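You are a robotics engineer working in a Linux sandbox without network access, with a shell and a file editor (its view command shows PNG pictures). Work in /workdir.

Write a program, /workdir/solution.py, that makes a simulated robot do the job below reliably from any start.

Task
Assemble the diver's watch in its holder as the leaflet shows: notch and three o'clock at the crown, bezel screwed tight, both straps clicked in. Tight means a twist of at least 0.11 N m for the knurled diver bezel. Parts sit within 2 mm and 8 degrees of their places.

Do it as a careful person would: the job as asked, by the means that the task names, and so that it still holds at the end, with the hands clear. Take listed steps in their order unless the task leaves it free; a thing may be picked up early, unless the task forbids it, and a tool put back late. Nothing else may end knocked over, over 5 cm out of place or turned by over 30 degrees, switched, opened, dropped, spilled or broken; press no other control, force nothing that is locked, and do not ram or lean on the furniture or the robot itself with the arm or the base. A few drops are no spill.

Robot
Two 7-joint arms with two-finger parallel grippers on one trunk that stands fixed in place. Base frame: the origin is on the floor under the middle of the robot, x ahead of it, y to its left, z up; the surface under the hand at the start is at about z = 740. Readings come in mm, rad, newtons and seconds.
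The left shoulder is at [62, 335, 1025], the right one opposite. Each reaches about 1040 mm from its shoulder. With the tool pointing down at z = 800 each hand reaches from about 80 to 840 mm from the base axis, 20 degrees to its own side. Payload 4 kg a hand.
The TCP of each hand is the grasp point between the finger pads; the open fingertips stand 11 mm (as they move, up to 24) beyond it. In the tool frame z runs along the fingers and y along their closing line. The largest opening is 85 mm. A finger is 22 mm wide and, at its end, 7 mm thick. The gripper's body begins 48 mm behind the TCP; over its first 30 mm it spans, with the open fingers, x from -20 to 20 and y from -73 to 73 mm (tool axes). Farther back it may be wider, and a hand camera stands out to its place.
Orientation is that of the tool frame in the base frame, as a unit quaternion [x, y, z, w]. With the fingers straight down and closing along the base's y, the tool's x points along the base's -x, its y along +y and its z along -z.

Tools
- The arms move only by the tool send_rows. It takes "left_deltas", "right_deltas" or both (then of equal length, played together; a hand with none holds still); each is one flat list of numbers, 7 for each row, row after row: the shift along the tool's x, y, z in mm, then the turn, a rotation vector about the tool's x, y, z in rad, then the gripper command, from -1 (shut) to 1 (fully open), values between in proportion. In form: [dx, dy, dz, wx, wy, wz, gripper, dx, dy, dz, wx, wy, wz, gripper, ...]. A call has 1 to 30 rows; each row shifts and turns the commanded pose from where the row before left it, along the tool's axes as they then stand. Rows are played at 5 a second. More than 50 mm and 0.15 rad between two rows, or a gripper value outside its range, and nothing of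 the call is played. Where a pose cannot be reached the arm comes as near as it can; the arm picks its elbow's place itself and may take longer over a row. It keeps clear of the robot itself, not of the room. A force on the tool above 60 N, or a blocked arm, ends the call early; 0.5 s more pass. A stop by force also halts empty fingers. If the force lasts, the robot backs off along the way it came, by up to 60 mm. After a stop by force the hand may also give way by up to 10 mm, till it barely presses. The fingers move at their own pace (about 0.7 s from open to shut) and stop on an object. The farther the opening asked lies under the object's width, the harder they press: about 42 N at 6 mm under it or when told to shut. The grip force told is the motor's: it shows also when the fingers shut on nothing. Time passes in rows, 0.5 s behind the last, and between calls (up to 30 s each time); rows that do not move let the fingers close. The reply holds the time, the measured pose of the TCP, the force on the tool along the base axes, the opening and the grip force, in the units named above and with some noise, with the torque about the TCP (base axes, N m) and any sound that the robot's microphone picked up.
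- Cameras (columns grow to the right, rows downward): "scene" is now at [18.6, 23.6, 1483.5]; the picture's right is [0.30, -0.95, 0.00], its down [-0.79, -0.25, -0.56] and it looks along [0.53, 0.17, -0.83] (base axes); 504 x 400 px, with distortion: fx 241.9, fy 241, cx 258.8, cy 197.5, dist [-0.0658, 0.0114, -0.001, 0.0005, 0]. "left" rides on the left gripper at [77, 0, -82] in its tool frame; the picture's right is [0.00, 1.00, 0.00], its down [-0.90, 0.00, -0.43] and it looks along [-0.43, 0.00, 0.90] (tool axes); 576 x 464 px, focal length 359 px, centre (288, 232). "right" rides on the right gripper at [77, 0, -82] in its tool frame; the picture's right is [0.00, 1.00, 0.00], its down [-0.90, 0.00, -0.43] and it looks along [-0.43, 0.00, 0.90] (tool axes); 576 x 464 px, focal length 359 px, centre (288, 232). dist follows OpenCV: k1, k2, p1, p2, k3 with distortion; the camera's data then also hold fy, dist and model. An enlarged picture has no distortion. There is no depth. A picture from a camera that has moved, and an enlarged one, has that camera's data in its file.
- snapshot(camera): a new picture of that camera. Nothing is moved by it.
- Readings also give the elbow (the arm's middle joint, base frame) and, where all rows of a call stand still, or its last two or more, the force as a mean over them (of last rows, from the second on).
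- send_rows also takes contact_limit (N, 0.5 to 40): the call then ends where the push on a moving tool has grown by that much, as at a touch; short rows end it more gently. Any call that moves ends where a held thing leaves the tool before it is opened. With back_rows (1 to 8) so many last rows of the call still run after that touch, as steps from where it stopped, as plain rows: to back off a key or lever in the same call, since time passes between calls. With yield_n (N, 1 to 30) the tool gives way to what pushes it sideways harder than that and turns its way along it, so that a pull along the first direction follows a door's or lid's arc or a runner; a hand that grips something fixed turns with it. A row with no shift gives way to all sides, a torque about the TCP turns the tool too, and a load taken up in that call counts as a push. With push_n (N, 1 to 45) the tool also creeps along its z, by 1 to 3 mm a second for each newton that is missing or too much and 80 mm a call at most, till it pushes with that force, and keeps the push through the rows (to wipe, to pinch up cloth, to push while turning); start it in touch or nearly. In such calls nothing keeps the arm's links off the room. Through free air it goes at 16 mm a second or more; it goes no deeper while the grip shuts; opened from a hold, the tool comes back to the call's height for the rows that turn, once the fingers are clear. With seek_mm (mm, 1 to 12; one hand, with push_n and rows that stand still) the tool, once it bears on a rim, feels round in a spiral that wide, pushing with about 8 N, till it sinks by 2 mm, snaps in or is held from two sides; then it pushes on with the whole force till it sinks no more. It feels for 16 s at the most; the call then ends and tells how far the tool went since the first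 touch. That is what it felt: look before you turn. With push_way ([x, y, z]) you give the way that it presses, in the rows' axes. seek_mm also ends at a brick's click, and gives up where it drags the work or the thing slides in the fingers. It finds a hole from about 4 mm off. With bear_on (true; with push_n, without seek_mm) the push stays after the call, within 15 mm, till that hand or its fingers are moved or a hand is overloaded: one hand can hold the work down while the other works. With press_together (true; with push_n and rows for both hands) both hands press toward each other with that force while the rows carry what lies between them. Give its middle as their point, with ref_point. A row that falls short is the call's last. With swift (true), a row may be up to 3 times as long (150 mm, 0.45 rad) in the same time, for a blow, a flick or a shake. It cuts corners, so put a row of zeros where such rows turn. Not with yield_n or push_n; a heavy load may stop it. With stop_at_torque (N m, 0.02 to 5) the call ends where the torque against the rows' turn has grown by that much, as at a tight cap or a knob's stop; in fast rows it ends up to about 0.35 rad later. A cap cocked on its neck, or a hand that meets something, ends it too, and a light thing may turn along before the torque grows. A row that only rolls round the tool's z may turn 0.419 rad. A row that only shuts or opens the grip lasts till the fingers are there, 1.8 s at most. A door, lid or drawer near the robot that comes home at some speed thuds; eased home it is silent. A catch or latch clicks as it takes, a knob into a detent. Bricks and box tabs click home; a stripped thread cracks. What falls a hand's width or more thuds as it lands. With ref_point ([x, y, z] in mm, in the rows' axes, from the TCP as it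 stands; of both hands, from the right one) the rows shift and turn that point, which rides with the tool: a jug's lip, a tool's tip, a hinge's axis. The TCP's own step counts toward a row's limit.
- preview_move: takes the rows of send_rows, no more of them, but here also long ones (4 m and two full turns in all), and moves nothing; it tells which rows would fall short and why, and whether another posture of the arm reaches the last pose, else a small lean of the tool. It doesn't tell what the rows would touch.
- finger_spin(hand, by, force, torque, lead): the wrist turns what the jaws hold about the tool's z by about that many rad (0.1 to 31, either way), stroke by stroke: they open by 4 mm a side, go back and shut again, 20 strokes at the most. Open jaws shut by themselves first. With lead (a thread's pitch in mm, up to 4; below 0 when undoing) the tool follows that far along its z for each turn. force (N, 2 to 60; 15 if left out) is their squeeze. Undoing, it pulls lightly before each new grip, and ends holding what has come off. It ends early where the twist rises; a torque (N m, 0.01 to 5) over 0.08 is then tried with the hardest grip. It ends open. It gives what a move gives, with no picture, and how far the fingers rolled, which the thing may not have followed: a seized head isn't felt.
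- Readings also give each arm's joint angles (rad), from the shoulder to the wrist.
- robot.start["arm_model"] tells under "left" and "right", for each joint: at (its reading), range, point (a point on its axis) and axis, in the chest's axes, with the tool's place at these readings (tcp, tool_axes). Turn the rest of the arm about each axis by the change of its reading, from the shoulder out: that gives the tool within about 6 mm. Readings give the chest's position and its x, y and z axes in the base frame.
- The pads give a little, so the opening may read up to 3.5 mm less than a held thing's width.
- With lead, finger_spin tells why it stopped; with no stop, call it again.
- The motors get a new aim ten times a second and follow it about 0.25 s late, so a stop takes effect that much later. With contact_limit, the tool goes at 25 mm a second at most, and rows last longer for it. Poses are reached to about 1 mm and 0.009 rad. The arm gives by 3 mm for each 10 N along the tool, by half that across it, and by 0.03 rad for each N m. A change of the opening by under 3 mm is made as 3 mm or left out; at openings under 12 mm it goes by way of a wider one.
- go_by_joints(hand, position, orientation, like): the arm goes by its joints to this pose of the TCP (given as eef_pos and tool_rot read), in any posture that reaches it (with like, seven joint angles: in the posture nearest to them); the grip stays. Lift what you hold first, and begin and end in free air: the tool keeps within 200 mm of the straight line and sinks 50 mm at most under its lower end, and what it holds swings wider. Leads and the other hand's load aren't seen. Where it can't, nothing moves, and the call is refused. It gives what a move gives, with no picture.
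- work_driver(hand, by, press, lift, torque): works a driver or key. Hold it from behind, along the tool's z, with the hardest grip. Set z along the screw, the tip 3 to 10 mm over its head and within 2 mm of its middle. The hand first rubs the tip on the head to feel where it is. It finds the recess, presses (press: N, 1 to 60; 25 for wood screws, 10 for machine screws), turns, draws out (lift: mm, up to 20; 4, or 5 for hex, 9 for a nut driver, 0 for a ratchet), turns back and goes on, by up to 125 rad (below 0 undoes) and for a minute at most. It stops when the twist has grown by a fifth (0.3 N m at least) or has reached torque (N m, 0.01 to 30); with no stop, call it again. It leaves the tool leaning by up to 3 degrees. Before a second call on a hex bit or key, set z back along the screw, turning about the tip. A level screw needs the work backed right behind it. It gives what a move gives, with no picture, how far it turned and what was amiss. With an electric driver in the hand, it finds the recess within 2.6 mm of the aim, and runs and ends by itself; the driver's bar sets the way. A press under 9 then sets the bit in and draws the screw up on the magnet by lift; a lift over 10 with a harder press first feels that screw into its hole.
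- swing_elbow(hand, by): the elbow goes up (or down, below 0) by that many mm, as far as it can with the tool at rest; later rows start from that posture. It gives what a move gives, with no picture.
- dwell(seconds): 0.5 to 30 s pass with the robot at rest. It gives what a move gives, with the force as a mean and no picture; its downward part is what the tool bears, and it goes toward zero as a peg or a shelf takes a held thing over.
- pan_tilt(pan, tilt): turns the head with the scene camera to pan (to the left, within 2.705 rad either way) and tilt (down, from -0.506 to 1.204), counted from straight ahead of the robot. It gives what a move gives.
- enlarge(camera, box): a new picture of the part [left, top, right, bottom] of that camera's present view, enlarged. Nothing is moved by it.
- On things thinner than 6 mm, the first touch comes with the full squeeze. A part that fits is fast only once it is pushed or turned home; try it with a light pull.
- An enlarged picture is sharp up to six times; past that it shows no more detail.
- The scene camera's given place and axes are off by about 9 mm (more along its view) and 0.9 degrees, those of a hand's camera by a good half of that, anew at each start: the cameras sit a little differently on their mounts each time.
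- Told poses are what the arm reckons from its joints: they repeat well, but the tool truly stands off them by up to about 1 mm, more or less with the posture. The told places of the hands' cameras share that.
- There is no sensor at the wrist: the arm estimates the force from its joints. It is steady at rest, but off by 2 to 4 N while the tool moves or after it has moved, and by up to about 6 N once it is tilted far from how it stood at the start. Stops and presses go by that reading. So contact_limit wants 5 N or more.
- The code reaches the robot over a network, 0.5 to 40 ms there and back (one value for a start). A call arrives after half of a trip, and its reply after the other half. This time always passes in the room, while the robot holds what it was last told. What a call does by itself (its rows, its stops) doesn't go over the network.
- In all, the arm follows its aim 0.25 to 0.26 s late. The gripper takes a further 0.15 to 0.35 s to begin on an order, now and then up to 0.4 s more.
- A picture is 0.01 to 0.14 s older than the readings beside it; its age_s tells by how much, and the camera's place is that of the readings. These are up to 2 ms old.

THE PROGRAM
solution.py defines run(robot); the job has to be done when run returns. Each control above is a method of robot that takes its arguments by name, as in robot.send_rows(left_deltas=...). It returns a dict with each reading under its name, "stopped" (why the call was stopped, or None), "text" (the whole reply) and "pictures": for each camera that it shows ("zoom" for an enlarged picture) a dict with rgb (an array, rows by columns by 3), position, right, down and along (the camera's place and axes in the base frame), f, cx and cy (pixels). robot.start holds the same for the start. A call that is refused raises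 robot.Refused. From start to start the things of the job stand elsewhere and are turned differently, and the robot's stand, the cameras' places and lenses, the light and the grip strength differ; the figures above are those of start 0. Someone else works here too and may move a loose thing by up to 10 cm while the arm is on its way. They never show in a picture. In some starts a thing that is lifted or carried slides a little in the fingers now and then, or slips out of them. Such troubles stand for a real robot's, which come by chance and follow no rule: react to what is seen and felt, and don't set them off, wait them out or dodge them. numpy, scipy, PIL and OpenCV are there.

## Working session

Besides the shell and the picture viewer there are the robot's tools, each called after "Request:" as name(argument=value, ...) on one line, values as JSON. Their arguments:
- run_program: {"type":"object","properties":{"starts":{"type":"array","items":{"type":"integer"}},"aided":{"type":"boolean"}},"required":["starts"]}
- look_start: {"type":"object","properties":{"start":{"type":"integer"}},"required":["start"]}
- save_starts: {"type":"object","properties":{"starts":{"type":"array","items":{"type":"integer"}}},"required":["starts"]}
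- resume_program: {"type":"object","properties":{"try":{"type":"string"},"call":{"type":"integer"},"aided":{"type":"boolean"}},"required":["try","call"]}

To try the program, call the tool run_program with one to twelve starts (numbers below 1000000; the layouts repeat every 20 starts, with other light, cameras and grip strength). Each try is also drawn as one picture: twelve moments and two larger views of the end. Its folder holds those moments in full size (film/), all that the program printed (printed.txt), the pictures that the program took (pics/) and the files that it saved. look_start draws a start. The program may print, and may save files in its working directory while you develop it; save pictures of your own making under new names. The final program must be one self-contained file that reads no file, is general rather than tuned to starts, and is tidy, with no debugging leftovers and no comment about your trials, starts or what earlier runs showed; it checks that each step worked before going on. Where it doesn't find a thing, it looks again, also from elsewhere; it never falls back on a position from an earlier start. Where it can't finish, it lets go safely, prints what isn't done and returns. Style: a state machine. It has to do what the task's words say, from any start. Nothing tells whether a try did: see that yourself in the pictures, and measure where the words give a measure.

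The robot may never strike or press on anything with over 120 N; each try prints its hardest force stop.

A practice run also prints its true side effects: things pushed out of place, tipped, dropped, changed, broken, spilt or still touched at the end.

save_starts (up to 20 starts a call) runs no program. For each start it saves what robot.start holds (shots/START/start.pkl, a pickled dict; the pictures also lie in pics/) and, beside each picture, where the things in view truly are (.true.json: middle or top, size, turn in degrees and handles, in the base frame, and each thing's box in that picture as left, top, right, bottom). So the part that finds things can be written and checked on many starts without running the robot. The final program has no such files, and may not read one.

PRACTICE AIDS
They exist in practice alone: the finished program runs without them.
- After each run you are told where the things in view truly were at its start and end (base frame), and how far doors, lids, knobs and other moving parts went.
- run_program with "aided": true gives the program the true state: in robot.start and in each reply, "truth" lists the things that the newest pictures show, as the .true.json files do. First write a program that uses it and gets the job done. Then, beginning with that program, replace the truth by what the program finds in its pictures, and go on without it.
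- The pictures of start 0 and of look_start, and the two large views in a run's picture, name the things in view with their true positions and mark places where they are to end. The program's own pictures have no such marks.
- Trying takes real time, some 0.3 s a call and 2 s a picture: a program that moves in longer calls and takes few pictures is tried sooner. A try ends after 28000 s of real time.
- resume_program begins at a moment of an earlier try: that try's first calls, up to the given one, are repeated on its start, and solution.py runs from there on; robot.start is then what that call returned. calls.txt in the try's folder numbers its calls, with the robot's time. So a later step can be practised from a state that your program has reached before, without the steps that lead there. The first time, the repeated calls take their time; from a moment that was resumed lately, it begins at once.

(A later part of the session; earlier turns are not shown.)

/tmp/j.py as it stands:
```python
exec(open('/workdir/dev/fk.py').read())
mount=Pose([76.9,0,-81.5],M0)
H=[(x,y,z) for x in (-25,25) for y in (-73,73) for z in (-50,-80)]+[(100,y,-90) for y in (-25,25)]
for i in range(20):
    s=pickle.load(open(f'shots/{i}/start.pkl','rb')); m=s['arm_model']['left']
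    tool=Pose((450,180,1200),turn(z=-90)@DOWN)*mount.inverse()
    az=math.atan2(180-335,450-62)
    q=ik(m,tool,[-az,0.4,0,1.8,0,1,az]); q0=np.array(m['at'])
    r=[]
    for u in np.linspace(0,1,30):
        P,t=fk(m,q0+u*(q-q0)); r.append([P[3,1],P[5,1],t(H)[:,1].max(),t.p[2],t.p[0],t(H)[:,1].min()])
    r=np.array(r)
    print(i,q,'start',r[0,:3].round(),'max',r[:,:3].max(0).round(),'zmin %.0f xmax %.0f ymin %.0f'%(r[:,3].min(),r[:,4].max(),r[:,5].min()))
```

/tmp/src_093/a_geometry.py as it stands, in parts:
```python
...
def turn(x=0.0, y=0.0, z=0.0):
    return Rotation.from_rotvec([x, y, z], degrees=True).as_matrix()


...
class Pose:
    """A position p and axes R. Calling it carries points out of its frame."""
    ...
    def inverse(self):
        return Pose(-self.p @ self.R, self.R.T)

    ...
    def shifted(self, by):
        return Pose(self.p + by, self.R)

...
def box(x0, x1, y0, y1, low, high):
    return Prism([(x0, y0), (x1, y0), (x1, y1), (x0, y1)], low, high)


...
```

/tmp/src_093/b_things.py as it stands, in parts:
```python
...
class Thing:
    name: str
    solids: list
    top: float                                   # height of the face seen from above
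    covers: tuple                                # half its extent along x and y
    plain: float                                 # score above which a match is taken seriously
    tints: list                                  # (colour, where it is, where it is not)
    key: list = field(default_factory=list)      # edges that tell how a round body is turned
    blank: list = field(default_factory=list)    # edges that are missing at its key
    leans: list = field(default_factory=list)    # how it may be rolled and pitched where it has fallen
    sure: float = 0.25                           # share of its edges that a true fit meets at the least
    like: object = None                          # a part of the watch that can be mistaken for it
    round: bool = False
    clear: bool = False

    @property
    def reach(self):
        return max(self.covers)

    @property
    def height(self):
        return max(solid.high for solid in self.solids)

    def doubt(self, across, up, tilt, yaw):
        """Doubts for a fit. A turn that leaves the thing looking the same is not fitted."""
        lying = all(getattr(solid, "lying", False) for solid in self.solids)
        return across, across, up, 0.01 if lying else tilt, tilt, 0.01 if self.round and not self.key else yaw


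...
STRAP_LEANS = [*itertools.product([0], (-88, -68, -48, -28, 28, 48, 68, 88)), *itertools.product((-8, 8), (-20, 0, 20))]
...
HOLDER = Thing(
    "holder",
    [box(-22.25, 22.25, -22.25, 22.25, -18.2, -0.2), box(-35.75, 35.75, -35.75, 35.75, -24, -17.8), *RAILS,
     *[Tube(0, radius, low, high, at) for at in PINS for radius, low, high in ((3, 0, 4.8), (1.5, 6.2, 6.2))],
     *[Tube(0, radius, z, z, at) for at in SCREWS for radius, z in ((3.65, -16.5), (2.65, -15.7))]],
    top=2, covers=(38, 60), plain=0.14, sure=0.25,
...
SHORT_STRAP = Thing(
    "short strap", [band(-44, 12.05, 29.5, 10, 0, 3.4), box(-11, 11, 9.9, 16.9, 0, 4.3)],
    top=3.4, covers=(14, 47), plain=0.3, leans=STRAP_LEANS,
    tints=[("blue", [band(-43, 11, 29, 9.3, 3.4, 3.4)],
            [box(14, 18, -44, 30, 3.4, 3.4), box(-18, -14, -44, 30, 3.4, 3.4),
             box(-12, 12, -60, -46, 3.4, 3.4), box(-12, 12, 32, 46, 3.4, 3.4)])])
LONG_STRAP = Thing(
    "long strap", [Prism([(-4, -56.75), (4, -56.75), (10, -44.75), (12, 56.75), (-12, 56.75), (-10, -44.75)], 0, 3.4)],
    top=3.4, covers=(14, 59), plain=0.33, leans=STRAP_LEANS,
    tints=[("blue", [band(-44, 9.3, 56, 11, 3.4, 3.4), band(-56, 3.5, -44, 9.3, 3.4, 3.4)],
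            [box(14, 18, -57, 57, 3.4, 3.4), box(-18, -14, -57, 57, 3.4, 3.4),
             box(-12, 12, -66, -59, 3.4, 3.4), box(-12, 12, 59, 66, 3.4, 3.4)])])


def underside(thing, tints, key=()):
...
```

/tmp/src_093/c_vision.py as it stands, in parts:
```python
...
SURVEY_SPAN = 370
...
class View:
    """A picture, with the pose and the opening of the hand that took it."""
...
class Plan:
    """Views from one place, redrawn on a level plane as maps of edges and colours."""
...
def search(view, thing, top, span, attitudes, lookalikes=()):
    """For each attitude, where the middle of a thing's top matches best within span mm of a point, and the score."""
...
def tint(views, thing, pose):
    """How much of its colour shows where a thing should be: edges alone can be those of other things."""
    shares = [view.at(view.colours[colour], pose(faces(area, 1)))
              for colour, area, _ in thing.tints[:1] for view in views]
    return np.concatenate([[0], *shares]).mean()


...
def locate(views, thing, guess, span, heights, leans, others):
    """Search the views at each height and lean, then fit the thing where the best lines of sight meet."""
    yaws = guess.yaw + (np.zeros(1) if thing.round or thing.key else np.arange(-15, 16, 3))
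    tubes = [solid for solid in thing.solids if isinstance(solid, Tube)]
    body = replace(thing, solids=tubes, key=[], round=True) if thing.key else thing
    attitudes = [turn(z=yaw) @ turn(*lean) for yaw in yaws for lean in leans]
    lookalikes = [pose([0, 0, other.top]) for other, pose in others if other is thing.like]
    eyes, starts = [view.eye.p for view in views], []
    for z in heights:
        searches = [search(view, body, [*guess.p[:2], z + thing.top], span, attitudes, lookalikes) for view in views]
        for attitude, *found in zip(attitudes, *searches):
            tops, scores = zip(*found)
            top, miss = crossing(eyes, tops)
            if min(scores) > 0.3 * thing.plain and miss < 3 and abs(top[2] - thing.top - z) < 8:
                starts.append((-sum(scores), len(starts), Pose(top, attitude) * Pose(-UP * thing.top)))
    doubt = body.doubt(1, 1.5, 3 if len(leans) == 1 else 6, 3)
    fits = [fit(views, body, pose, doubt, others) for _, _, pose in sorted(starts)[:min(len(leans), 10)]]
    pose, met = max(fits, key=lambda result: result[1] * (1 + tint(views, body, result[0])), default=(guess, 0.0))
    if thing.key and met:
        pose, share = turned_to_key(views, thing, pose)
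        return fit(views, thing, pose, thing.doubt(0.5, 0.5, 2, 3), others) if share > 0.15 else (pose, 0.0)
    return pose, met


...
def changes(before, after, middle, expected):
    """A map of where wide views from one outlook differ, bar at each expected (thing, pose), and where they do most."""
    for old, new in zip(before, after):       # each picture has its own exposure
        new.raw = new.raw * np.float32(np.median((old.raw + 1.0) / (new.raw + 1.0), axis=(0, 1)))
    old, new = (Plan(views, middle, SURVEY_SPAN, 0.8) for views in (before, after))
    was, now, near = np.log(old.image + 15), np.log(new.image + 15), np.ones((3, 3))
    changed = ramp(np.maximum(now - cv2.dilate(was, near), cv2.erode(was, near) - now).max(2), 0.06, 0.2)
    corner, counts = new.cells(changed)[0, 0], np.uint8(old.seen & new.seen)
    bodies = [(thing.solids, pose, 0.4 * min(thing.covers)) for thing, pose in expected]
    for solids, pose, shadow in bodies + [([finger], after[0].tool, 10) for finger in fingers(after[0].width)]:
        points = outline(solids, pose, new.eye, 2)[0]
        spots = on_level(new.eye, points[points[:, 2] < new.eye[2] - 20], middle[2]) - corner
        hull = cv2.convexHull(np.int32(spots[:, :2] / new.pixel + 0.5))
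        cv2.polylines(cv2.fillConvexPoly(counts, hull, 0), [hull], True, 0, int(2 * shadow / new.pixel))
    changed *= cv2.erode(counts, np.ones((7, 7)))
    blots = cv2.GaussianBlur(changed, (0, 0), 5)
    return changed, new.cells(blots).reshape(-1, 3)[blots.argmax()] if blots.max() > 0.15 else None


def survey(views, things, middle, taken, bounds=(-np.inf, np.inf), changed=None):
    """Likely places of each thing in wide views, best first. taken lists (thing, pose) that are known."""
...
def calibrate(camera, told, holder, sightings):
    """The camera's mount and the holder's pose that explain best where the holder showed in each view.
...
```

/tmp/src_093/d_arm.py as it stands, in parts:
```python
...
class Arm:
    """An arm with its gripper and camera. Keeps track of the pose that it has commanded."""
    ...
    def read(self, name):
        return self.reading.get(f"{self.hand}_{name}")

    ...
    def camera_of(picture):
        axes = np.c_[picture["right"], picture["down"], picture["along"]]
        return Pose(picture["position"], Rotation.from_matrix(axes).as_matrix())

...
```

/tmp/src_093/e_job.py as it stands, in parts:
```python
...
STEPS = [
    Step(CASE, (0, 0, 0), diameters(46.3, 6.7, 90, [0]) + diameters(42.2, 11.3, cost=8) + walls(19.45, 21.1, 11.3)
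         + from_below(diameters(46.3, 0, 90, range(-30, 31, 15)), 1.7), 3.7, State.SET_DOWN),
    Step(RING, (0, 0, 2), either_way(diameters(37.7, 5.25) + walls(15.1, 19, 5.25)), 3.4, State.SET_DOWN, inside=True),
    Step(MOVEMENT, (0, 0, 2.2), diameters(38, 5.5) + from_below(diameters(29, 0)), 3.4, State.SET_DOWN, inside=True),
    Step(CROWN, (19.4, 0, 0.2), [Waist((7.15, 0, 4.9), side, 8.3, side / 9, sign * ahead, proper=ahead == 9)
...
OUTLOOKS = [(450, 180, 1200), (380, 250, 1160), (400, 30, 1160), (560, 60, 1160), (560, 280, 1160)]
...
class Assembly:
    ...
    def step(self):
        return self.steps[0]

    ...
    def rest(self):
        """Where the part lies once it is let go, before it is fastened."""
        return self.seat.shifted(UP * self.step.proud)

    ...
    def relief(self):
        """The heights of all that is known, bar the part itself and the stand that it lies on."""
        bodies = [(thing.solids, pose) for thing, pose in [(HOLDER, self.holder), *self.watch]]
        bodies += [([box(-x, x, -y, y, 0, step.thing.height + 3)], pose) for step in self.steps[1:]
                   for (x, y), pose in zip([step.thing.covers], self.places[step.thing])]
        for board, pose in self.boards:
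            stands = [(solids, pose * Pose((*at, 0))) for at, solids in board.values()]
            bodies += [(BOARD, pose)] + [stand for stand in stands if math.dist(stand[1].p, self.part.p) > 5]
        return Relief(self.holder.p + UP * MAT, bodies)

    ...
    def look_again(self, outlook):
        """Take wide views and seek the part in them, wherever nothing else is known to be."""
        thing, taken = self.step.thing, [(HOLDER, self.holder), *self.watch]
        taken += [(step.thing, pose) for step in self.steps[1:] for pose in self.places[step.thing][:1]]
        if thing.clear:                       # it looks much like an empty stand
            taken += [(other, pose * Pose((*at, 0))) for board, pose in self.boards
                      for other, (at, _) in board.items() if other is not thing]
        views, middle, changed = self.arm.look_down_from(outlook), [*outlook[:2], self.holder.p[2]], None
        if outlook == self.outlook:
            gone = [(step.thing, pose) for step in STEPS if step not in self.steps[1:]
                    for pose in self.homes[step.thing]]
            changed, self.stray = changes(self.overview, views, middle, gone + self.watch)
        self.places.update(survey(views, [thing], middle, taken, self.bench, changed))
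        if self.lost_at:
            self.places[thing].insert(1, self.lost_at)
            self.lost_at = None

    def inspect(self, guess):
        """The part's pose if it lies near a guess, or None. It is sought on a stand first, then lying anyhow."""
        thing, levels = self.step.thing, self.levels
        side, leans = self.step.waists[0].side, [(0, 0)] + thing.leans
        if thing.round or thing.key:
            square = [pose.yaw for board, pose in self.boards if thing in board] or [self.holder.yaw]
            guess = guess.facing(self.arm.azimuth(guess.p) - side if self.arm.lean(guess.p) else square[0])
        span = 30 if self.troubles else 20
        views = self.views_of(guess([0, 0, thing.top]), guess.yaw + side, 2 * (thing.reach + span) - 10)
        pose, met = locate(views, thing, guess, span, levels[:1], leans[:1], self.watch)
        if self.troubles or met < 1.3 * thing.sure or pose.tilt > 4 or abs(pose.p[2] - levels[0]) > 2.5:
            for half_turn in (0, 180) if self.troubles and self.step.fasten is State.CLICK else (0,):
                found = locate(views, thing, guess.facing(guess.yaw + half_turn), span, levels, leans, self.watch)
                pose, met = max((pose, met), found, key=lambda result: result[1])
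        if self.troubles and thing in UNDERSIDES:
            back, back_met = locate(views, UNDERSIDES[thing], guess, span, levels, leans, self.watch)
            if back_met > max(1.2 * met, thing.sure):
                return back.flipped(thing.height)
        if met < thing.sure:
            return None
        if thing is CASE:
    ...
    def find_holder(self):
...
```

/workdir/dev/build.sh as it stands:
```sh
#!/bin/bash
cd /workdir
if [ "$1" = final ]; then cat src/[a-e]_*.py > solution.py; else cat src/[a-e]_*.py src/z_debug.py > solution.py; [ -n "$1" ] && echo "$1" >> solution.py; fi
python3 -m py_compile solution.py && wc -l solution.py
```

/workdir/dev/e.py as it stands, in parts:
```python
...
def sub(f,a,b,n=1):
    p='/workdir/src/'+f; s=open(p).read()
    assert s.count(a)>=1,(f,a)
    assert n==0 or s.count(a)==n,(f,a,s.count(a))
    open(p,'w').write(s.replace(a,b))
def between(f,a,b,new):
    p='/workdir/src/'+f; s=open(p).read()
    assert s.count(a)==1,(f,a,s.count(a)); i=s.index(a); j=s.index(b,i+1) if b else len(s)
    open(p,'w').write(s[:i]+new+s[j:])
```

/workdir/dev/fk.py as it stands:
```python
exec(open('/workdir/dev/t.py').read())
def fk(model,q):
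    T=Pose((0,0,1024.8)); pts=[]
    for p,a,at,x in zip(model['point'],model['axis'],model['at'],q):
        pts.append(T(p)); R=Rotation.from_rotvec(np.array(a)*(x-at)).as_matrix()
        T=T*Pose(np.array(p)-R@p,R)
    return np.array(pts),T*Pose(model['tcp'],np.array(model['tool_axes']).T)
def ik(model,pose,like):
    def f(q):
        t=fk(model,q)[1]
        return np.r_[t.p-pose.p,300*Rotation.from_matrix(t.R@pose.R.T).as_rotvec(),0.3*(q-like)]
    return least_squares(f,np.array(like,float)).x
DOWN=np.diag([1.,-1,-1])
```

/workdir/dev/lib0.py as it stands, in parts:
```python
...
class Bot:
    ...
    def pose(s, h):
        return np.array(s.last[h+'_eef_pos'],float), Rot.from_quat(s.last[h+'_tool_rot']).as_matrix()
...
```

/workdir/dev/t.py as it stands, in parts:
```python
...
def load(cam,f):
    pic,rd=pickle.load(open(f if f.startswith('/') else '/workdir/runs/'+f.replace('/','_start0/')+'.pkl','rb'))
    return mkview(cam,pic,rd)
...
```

```bash
cd /workdir; cat dev/t.py | head -60; cat dev/e.py; cat > dev/f.py <<'EOF'
# offline Assembly from the pictures of a final-build run
exec(open('/workdir/dev/j.py').read())
import json
def fview(j,run,n,width=85):
    d=json.load(open(f'/workdir/runs/{run}/pics/{n:03d}_zoom.json')); d['rgb']=cv2.imread(f'/workdir/runs/{run}/pics/{n:03d}_zoom.png')[:,:,::-1].copy()
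    v=View(j.arm.camera,d,Arm.camera_of(d)*j.arm.told_mount.inverse(),width); v.id=n; return v
def numbers(run): return sorted(int(f.split('/')[-1].split('_')[0]) for f in glob.glob(f'/workdir/runs/{run}/pics/*_zoom.png'))
def fjob(run,z=763.7):
    j=Assembly(FakeRobot); ns=numbers(run); q=[fview(j,run,n) for n in ns[:13]]
    j.helper.park=lambda:None; j.arm.look_down_from=lambda o:q[:6]
    j.find_holder(); rest=q[6:]
    j.travel=lambda *a:None; j.arm.look=lambda *a:rest.pop(0); j.touch=lambda *a:z
    j.calibrate(); j.survey(); return j
EOF
cat > /tmp/a.py <<'EOF'
exec(open('/workdir/dev/f.py').read())
np.set_printoptions(suppress=True,precision=1)
run='093_start272'; j=fjob(run); print(j.holder.p,j.holder.yaw)
j.steps=STEPS[8:]; j.case=j.holder.shifted(j.holder.R[:,1]*1.1); j.troubles=2; j.outlook=OUTLOOKS[0]
j.arm.look_down_from=lambda o:[fview(j,run,n) for n in range(651,657)]
j.look_again(OUTLOOKS[0]); print('stray',j.stray,[(p.p,round(p.yaw)) for p in j.places[LONG_STRAP]])
j.views_of=lambda *a:[fview(j,run,n) for n in (666,669)]
_l=locate
def locate(*a):
    r=_l(*a); print('  locate',r[0].p,round(r[0].yaw),round(r[0].tilt),round(r[1],2)); return r
for g in [j.places[LONG_STRAP][0], Pose([537,156,758.7],turn(z=float(sys.argv[1])))][-1 if len(sys.argv)>2 else 0:][:1]:
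    p=j.inspect(g); print(p and (p.p,p.yaw,p.tilt))
EOF
time python3 /tmp/a.py 0
```

```text
import sys,pickle,glob,time
for f in sorted(glob.glob('/workdir/src/[a-c]_*.py')): exec(compile(open(f).read(),f,'exec'))
np.set_printoptions(suppress=True,precision=2,linewidth=200)
M0=np.array([[0,-0.903,-0.431],[1,0,0],[0,-0.431,0.903]]); M0=Rotation.from_matrix(M0).as_matrix()
def camera0(cal=True):
    c=np.array([-6.552,2.876,6.963,0.017,-0.433,-0.203])
    m=Pose([76.9,0,-81.5],M0)
    return Camera(m.changed(c) if cal else m)
def mkview(cam,pic,rd):
    C=Rotation.from_matrix(np.c_[pic['right'],pic['down'],pic['along']]).as_matrix()
    return View(cam,pic,Pose(rd.get('left_eef_pos',pic['position']-C@M0.T@[76.9,0,-81.5]),C@M0.T),rd.get('left_width',85))
def load(cam,f):
    pic,rd=pickle.load(open(f if f.startswith('/') else '/workdir/runs/'+f.replace('/','_start0/')+'.pkl','rb'))
    return mkview(cam,pic,rd)
def draw(v,items,s=1.5,text=''):
    im=cv2.resize(v.raw[...,::-1].copy(),None,fx=s,fy=s,interpolation=cv2.INTER_CUBIC)
    for it in items:
        th,pose=it[:2]
        P,T=v.edges(th,pose,0.7,it[2] if len(it)>2 else ())
        for u in (v.project(P)+.5)*s-.5: cv2.circle(im,tuple(np.rint(u*8).astype(int)),7,(0,0,255),-1,cv2.LINE_AA,3)
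    cv2.putText(im,text,(5,16),0,0.55,(0,255,255),1,cv2.LINE_AA)
    return im
def sheet(ims,cols,out='/tmp/m.png'):
    ims=list(ims); ims+=[ims[0]*0]*(-len(ims)%cols)
    cv2.imwrite(out,np.vstack([np.hstack(ims[i:i+cols]) for i in range(0,len(ims),cols)]))
def ps(p): return '%s yaw %.2f tilt %.2f'%(p.p,p.yaw,p.tilt)
NAMES={'steel diver case':CASE,'notched casing ring':RING,'blue dial movement':MOVEMENT,'stemmed diver crown':CROWN,'orange dial ring':DIAL_RING,'thick diver crystal':CRYSTAL,'knurled diver bezel':BEZEL,'short diver strap':SHORT_STRAP,'long diver strap':LONG_STRAP}
def rect(v,pose,x0,x1,y0,y1,z,px=0.05,step=1,text=''):
    X,Y=np.meshgrid(np.arange(x0,x1,px)+px/2,np.arange(y1,y0,-px)-px/2)
    uv=v.project(pose(np.dstack([X,Y,X*0+z]))).astype(np.float32)
    im=cv2.remap(v.raw[...,::-1].copy(),uv,None,cv2.INTER_CUBIC)
    for x in np.arange(np.ceil(x0/step)*step,x1,step):
        u=int((x-x0)/px); cv2.line(im,(u,0),(u,10 if x%5 else 22),(0,0,255),1)
        if x%5==0: cv2.putText(im,'%g'%x,(u+2,32),0,0.45,(0,0,255),1,cv2.LINE_AA)
    for y in np.arange(np.ceil(y0/step)*step,y1,step):
        u=int((y1-y)/px); cv2.line(im,(0,u),(10 if y%5 else 22,u),(0,0,255),1)
        if y%5==0: cv2.putText(im,'%g'%y,(24,u+4),0,0.45,(0,0,255),1,cv2.LINE_AA)
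    cv2.putText(im,text,(60,im.shape[0]-8),0,0.5,(0,255,255),1,cv2.LINE_AA)
    return im
GAINS={'041_start9':190/111,'041_start16':190/158,'041_start17':190/212,'041_start11':190/155,'041_start18':190/156}
PP=lambda x: None if x is None else Pose(*x)
def lv(run,i,cam=None):
    d=pickle.load(open(glob.glob(f'/workdir/runs/{run}*/v{i:03d}.pkl')[0],'rb'))
    if cam is None:
        cam=Camera(PP(d['mount'])); cam.gain=d['gain'] if 'gain' in d else np.float32(GAINS.get(run,1.08)/d['white'])
    v=View(cam,dict(rgb=d['rgb'],f=d['f'],cx=d['centre'][0]+.5,cy=d['centre'][1]+.5),PP(d['tool']),d['width']); v.d=d; v.id=i
    return v
def fits(run):
    out=[]
    with open(glob.glob(f'/workdir/runs/{run}*/fits.pkl')[0],'rb') as f:
        while True:
            try: out.append(pickle.load(f))
            except EOFError: return out
BY={t.name:t for t in (HOLDER,*NAMES.values())}
def escore(groups,thing,sig=0.15):
    tot=n=0
    for g in groups:
        vs,pose=g[:2]
        for v in vs:
            P,T=v.edges(thing,pose,0.7,g[2] if len(g)>2 else ())
import re
def sub(f,a,b,n=1):
    p='/workdir/src/'+f; s=open(p).read()
    assert s.count(a)>=1,(f,a)
    assert n==0 or s.count(a)==n,(f,a,s.count(a))
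    open(p,'w').write(s.replace(a,b))
def between(f,a,b,new):
    p='/workdir/src/'+f; s=open(p).read()
    assert s.count(a)==1,(f,a,s.count(a)); i=s.index(a); j=s.index(b,i+1) if b else len(s)
    open(p,'w').write(s[:i]+new+s[j:])
[420.8 153.  763.7] -90.04450164363755
stray [534.  156.  763.7] [(array([391. , -24.4, 760.3]), -116), (array([502.7, 167.4, 760.3]), 108), (array([447.9,  62. , 760.3]), 68)]
  locate [391.  -24.4 760.3] -116 0 0.0
  locate [391.  -24.4 760.3] -116 0 0.0
  locate [391.  -24.4 760.3] 64 0 0.0
None
real	0m30.250s
user	0m32.796s
sys	0m0.576s
```

```bash
cd /workdir; cat > /tmp/a.py <<'EOF'
exec(open('/workdir/dev/f.py').read())
np.set_printoptions(suppress=True,precision=1)
run='093_start272'; j=fjob(run); print(j.holder.p,j.holder.yaw)
j.steps=STEPS[8:]; j.case=j.holder.shifted(j.holder.R[:,1]*1.1); j.troubles=2; j.outlook=OUTLOOKS[0]
j.arm.look_down_from=lambda o:[fview(j,run,n) for n in range(651,657)]
j.look_again(OUTLOOKS[0]); print('stray',j.stray,[(p.p,round(p.yaw)) for p in j.places[LONG_STRAP]])
_l=locate
def locate(*a):
    r=_l(*a); print('  locate',r[0].p,round(r[0].yaw),round(r[0].tilt),round(r[1],2),'tint %.2f'%tint(a[0],a[1],r[0])); return r
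j.views_of=lambda *a:[fview(j,run,n) for n in (666,669)]
p=j.inspect(Pose([502.7,167.4,760.3],turn(z=108))); print(p and (p.p,p.yaw,p.tilt))
EOF
time python3 /tmp/a.py
```

```text
[420.8 153.  763.7] -90.04450164363755
stray [534.  156.  763.7] [(array([391. , -24.4, 760.3]), -116), (array([502.7, 167.4, 760.3]), 108), (array([447.9,  62. , 760.3]), 68)]
  locate [502.6 153.9 764.7] 91 4 0.31 tint 0.70
  locate [480.6 153.4 769. ] 90 19 0.3 tint 0.84
  locate [477.7 152.8 766.7] -87 4 0.33 tint 0.80
(array([477.4, 152.7, 765.7]), -86.53921118075709, 0.0)
real	1m26.033s
user	1m30.272s
sys	0m0.584s
```

```bash
cd /workdir; cat > /tmp/ed.py <<'EOF'
exec(open('/workdir/dev/e.py').read())
sub('b_things.py','like: object = None                          # a part of the watch that can be mistaken for it','like: object = None                          # another part that can be mistaken for it')
sub('b_things.py','''             box(-12, 12, -66, -59, 3.4, 3.4), box(-12, 12, 59, 66, 3.4, 3.4)])])
''','''             box(-12, 12, -66, -59, 3.4, 3.4), box(-12, 12, 59, 66, 3.4, 3.4)])])
SHORT_STRAP.like, LONG_STRAP.like = LONG_STRAP, SHORT_STRAP
''')
sub('c_vision.py','''    lookalikes = [pose([0, 0, other.top]) for other, pose in others if other is thing.like]
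''','''    slide = int(max(0, np.diff(thing.covers)[0])) // 12        # how far along its like a strap would still match
    lookalikes = [pose([0, 12 * y, other.top]) for other, pose in others if other is thing.like
                  for y in range(-2 * slide, 2 * slide + 1)]
''')
EOF
python3 /tmp/ed.py; python3 - <<'EOF'
import glob,re,collections
for name in ('long strap','short strap'):
    v=[]
    for f in glob.glob('/workdir/runs/0[6-9]*/log.txt'):
        L=open(f).read().split('\n')
        for i,l in enumerate(L):
            if l.startswith('PICK '+name):
                k=i-1; m=[]
                while not L[k].startswith('FIND'):
                    r=re.search(r'fit %s .* met ([\d.]+)'%name,L[k])
                    if r: m.append(float(r[1]))
                    k-=1
                if m: v.append((max(m),f.split('/')[3]))
    v.sort(); print(name,len(v),[x[0] for x in v[:40]], v[len(v)//2])
EOF
```

```text
long strap 219 [0.34, 0.36, 0.38, 0.39, 0.39, 0.39, 0.39, 0.39, 0.39, 0.39, 0.4, 0.4, 0.4, 0.4, 0.4, 0.4, 0.4, 0.4, 0.41, 0.41, 0.41, 0.41, 0.42, 0.43, 0.48, 0.49, 0.49, 0.49, 0.5, 0.51, 0.51, 0.51, 0.51, 0.52, 0.53, 0.53, 0.54, 0.54, 0.54, 0.54] (0.63, '073_start153')
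short strap 300 [0.25, 0.25, 0.26, 0.26, 0.27, 0.27, 0.28, 0.28, 0.28, 0.28, 0.28, 0.28, 0.29, 0.29, 0.29, 0.29, 0.29, 0.29, 0.3, 0.3, 0.3, 0.3, 0.3, 0.31, 0.31, 0.31, 0.31, 0.31, 0.31, 0.31, 0.32, 0.32, 0.32, 0.32, 0.32, 0.32, 0.34, 0.34, 0.34, 0.34] (0.56, '063_start135')
```

```bash
cd /workdir; cat > /tmp/ed.py <<'EOF'
exec(open('/workdir/dev/e.py').read())
between('c_vision.py','    slide = int(max(0','    eyes, starts =','''    slide = sum(each.covers[1] - each.covers[0] for each in (thing, thing.like) if each)    # a strap along a strap
    lookalikes = [pose([0, y, other.top]) for other, pose in others if other is thing.like
                  for y in np.linspace(-slide, slide, 1 + slide // 6)]
''')
sub('c_vision.py','''    bodies = [(thing.solids, pose, 0.4 * min(thing.covers)) for thing, pose in expected]
''','''    bodies = [(thing.solids + thing.loose, pose, 0.4 * min(thing.covers)) for thing, pose in expected]
''')
sub('b_things.py','''    leans: list = field(''','''    loose: list = field(default_factory=list)    # room that it takes up without filling it
    leans: list = field(''')
sub('b_things.py','''    top=3.4, covers=(14, 47), plain=0.3, leans=STRAP_LEANS,''','''    top=3.4, covers=(14, 47), plain=0.3, leans=STRAP_LEANS, loose=[box(-12, 12, 29.5, 46, 0, 3.4)],''')
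sub('e_job.py','''    @property
    def onwards(self):''','''    @property
    def waiting(self):
        """The parts that come after this one, with their likeliest poses."""
        return [(step.thing, pose) for step in self.steps[1:] for pose in self.places[step.thing][:1]]

    @property
    def onwards(self):''')
sub('e_job.py','''        bodies += [([box(-x, x, -y, y, 0, step.thing.height + 3)], pose) for step in self.steps[1:]
                   for (x, y), pose in zip([step.thing.covers], self.places[step.thing])]
''','''        bodies += [([box(-x, x, -y, y, 0, thing.height + 3)], pose)
                   for thing, pose in self.waiting for x, y in [thing.covers]]
''')
sub('e_job.py','''        thing, taken = self.step.thing, [(HOLDER, self.holder), *self.watch]
        taken += [(step.thing, pose) for step in self.steps[1:] for pose in self.places[step.thing][:1]]
''','''        thing, taken = self.step.thing, [(HOLDER, self.holder), *self.watch, *self.waiting]
''')
sub('e_job.py','''        span = 30 if self.troubles else 20
''','''        span = 30 if self.troubles else 20
        others = self.watch + [(other, pose) for other, pose in self.waiting if other is thing.like]
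''')
sub('e_job.py','levels[:1], leans[:1], self.watch)','levels[:1], leans[:1], others)')
sub('e_job.py','span, levels, leans, self.watch)','span, levels, leans, others)',2)
EOF
python3 /tmp/ed.py; time python3 /tmp/a.py; python3 /tmp/sh.py 093_start272 651 652 653 654 655 656
```

```text
[420.8 153.  763.7] -90.04450164363755
stray [470.  179.2 763.7] [(array([391. , -24.4, 760.3]), -116), (array([481.6, 167.4, 760.3]), -108)]
  locate [502.7 167.4 760.3] 108 0 0.0 tint 0.44
  locate [502.7 167.4 760.3] 108 0 0.0 tint 0.44
  locate [502.7 167.4 760.3] -72 0 0.0 tint 0.38
None
real	2m13.163s
user	2m15.839s
sys	0m0.576s
```

```bash
cd /workdir; cat > /tmp/b.py <<'EOF'
exec(open('/workdir/dev/f.py').read())
run='093_start272'; j=fjob(run)
j.steps=STEPS[8:]; j.case=j.holder.shifted(j.holder.R[:,1]*1.1); j.troubles=2; j.outlook=OUTLOOKS[0]
views=[fview(j,run,n) for n in range(651,657)]
middle=[450,180,j.holder.p[2]]
gone=[(s.thing,p) for s in STEPS for p in j.homes[s.thing]]
ch,st=changes(j.overview,views,middle,gone+j.watch)
a,b=(Plan(v,middle,SURVEY_SPAN,0.8) for v in (j.overview,views))
im=np.hstack([np.uint8(np.clip(a.image[...,::-1],0,255))[130:660,230:700],np.uint8(np.clip(b.image[...,::-1],0,255))[130:660,230:700],cv2.cvtColor(np.uint8(ch*255),cv2.COLOR_GRAY2BGR)[130:660,230:700]])
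cv2.imwrite('/tmp/m.png',im)
EOF
python3 /tmp/b.py
```

```text
(no output)
```

View /tmp/m.png

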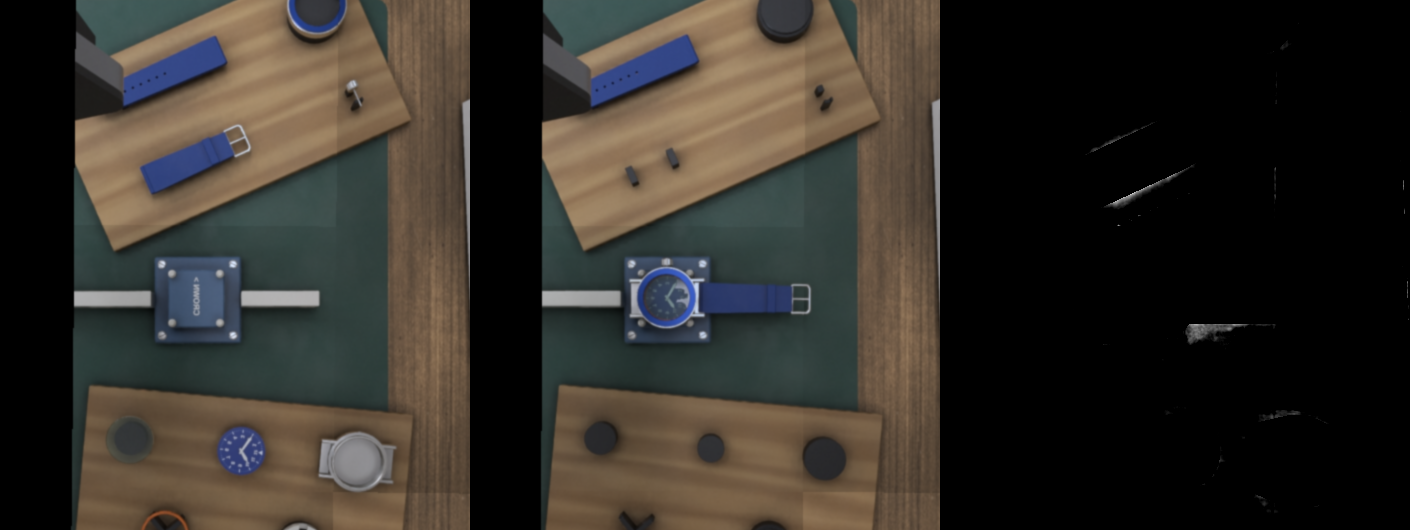

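```bash
cd /workdir; awk 'length>120' src/[a-e]_*.py; dev/build.sh '_stress(drops=1, only=(6, 7, 8))'
```

```text
2220 solution.py
```

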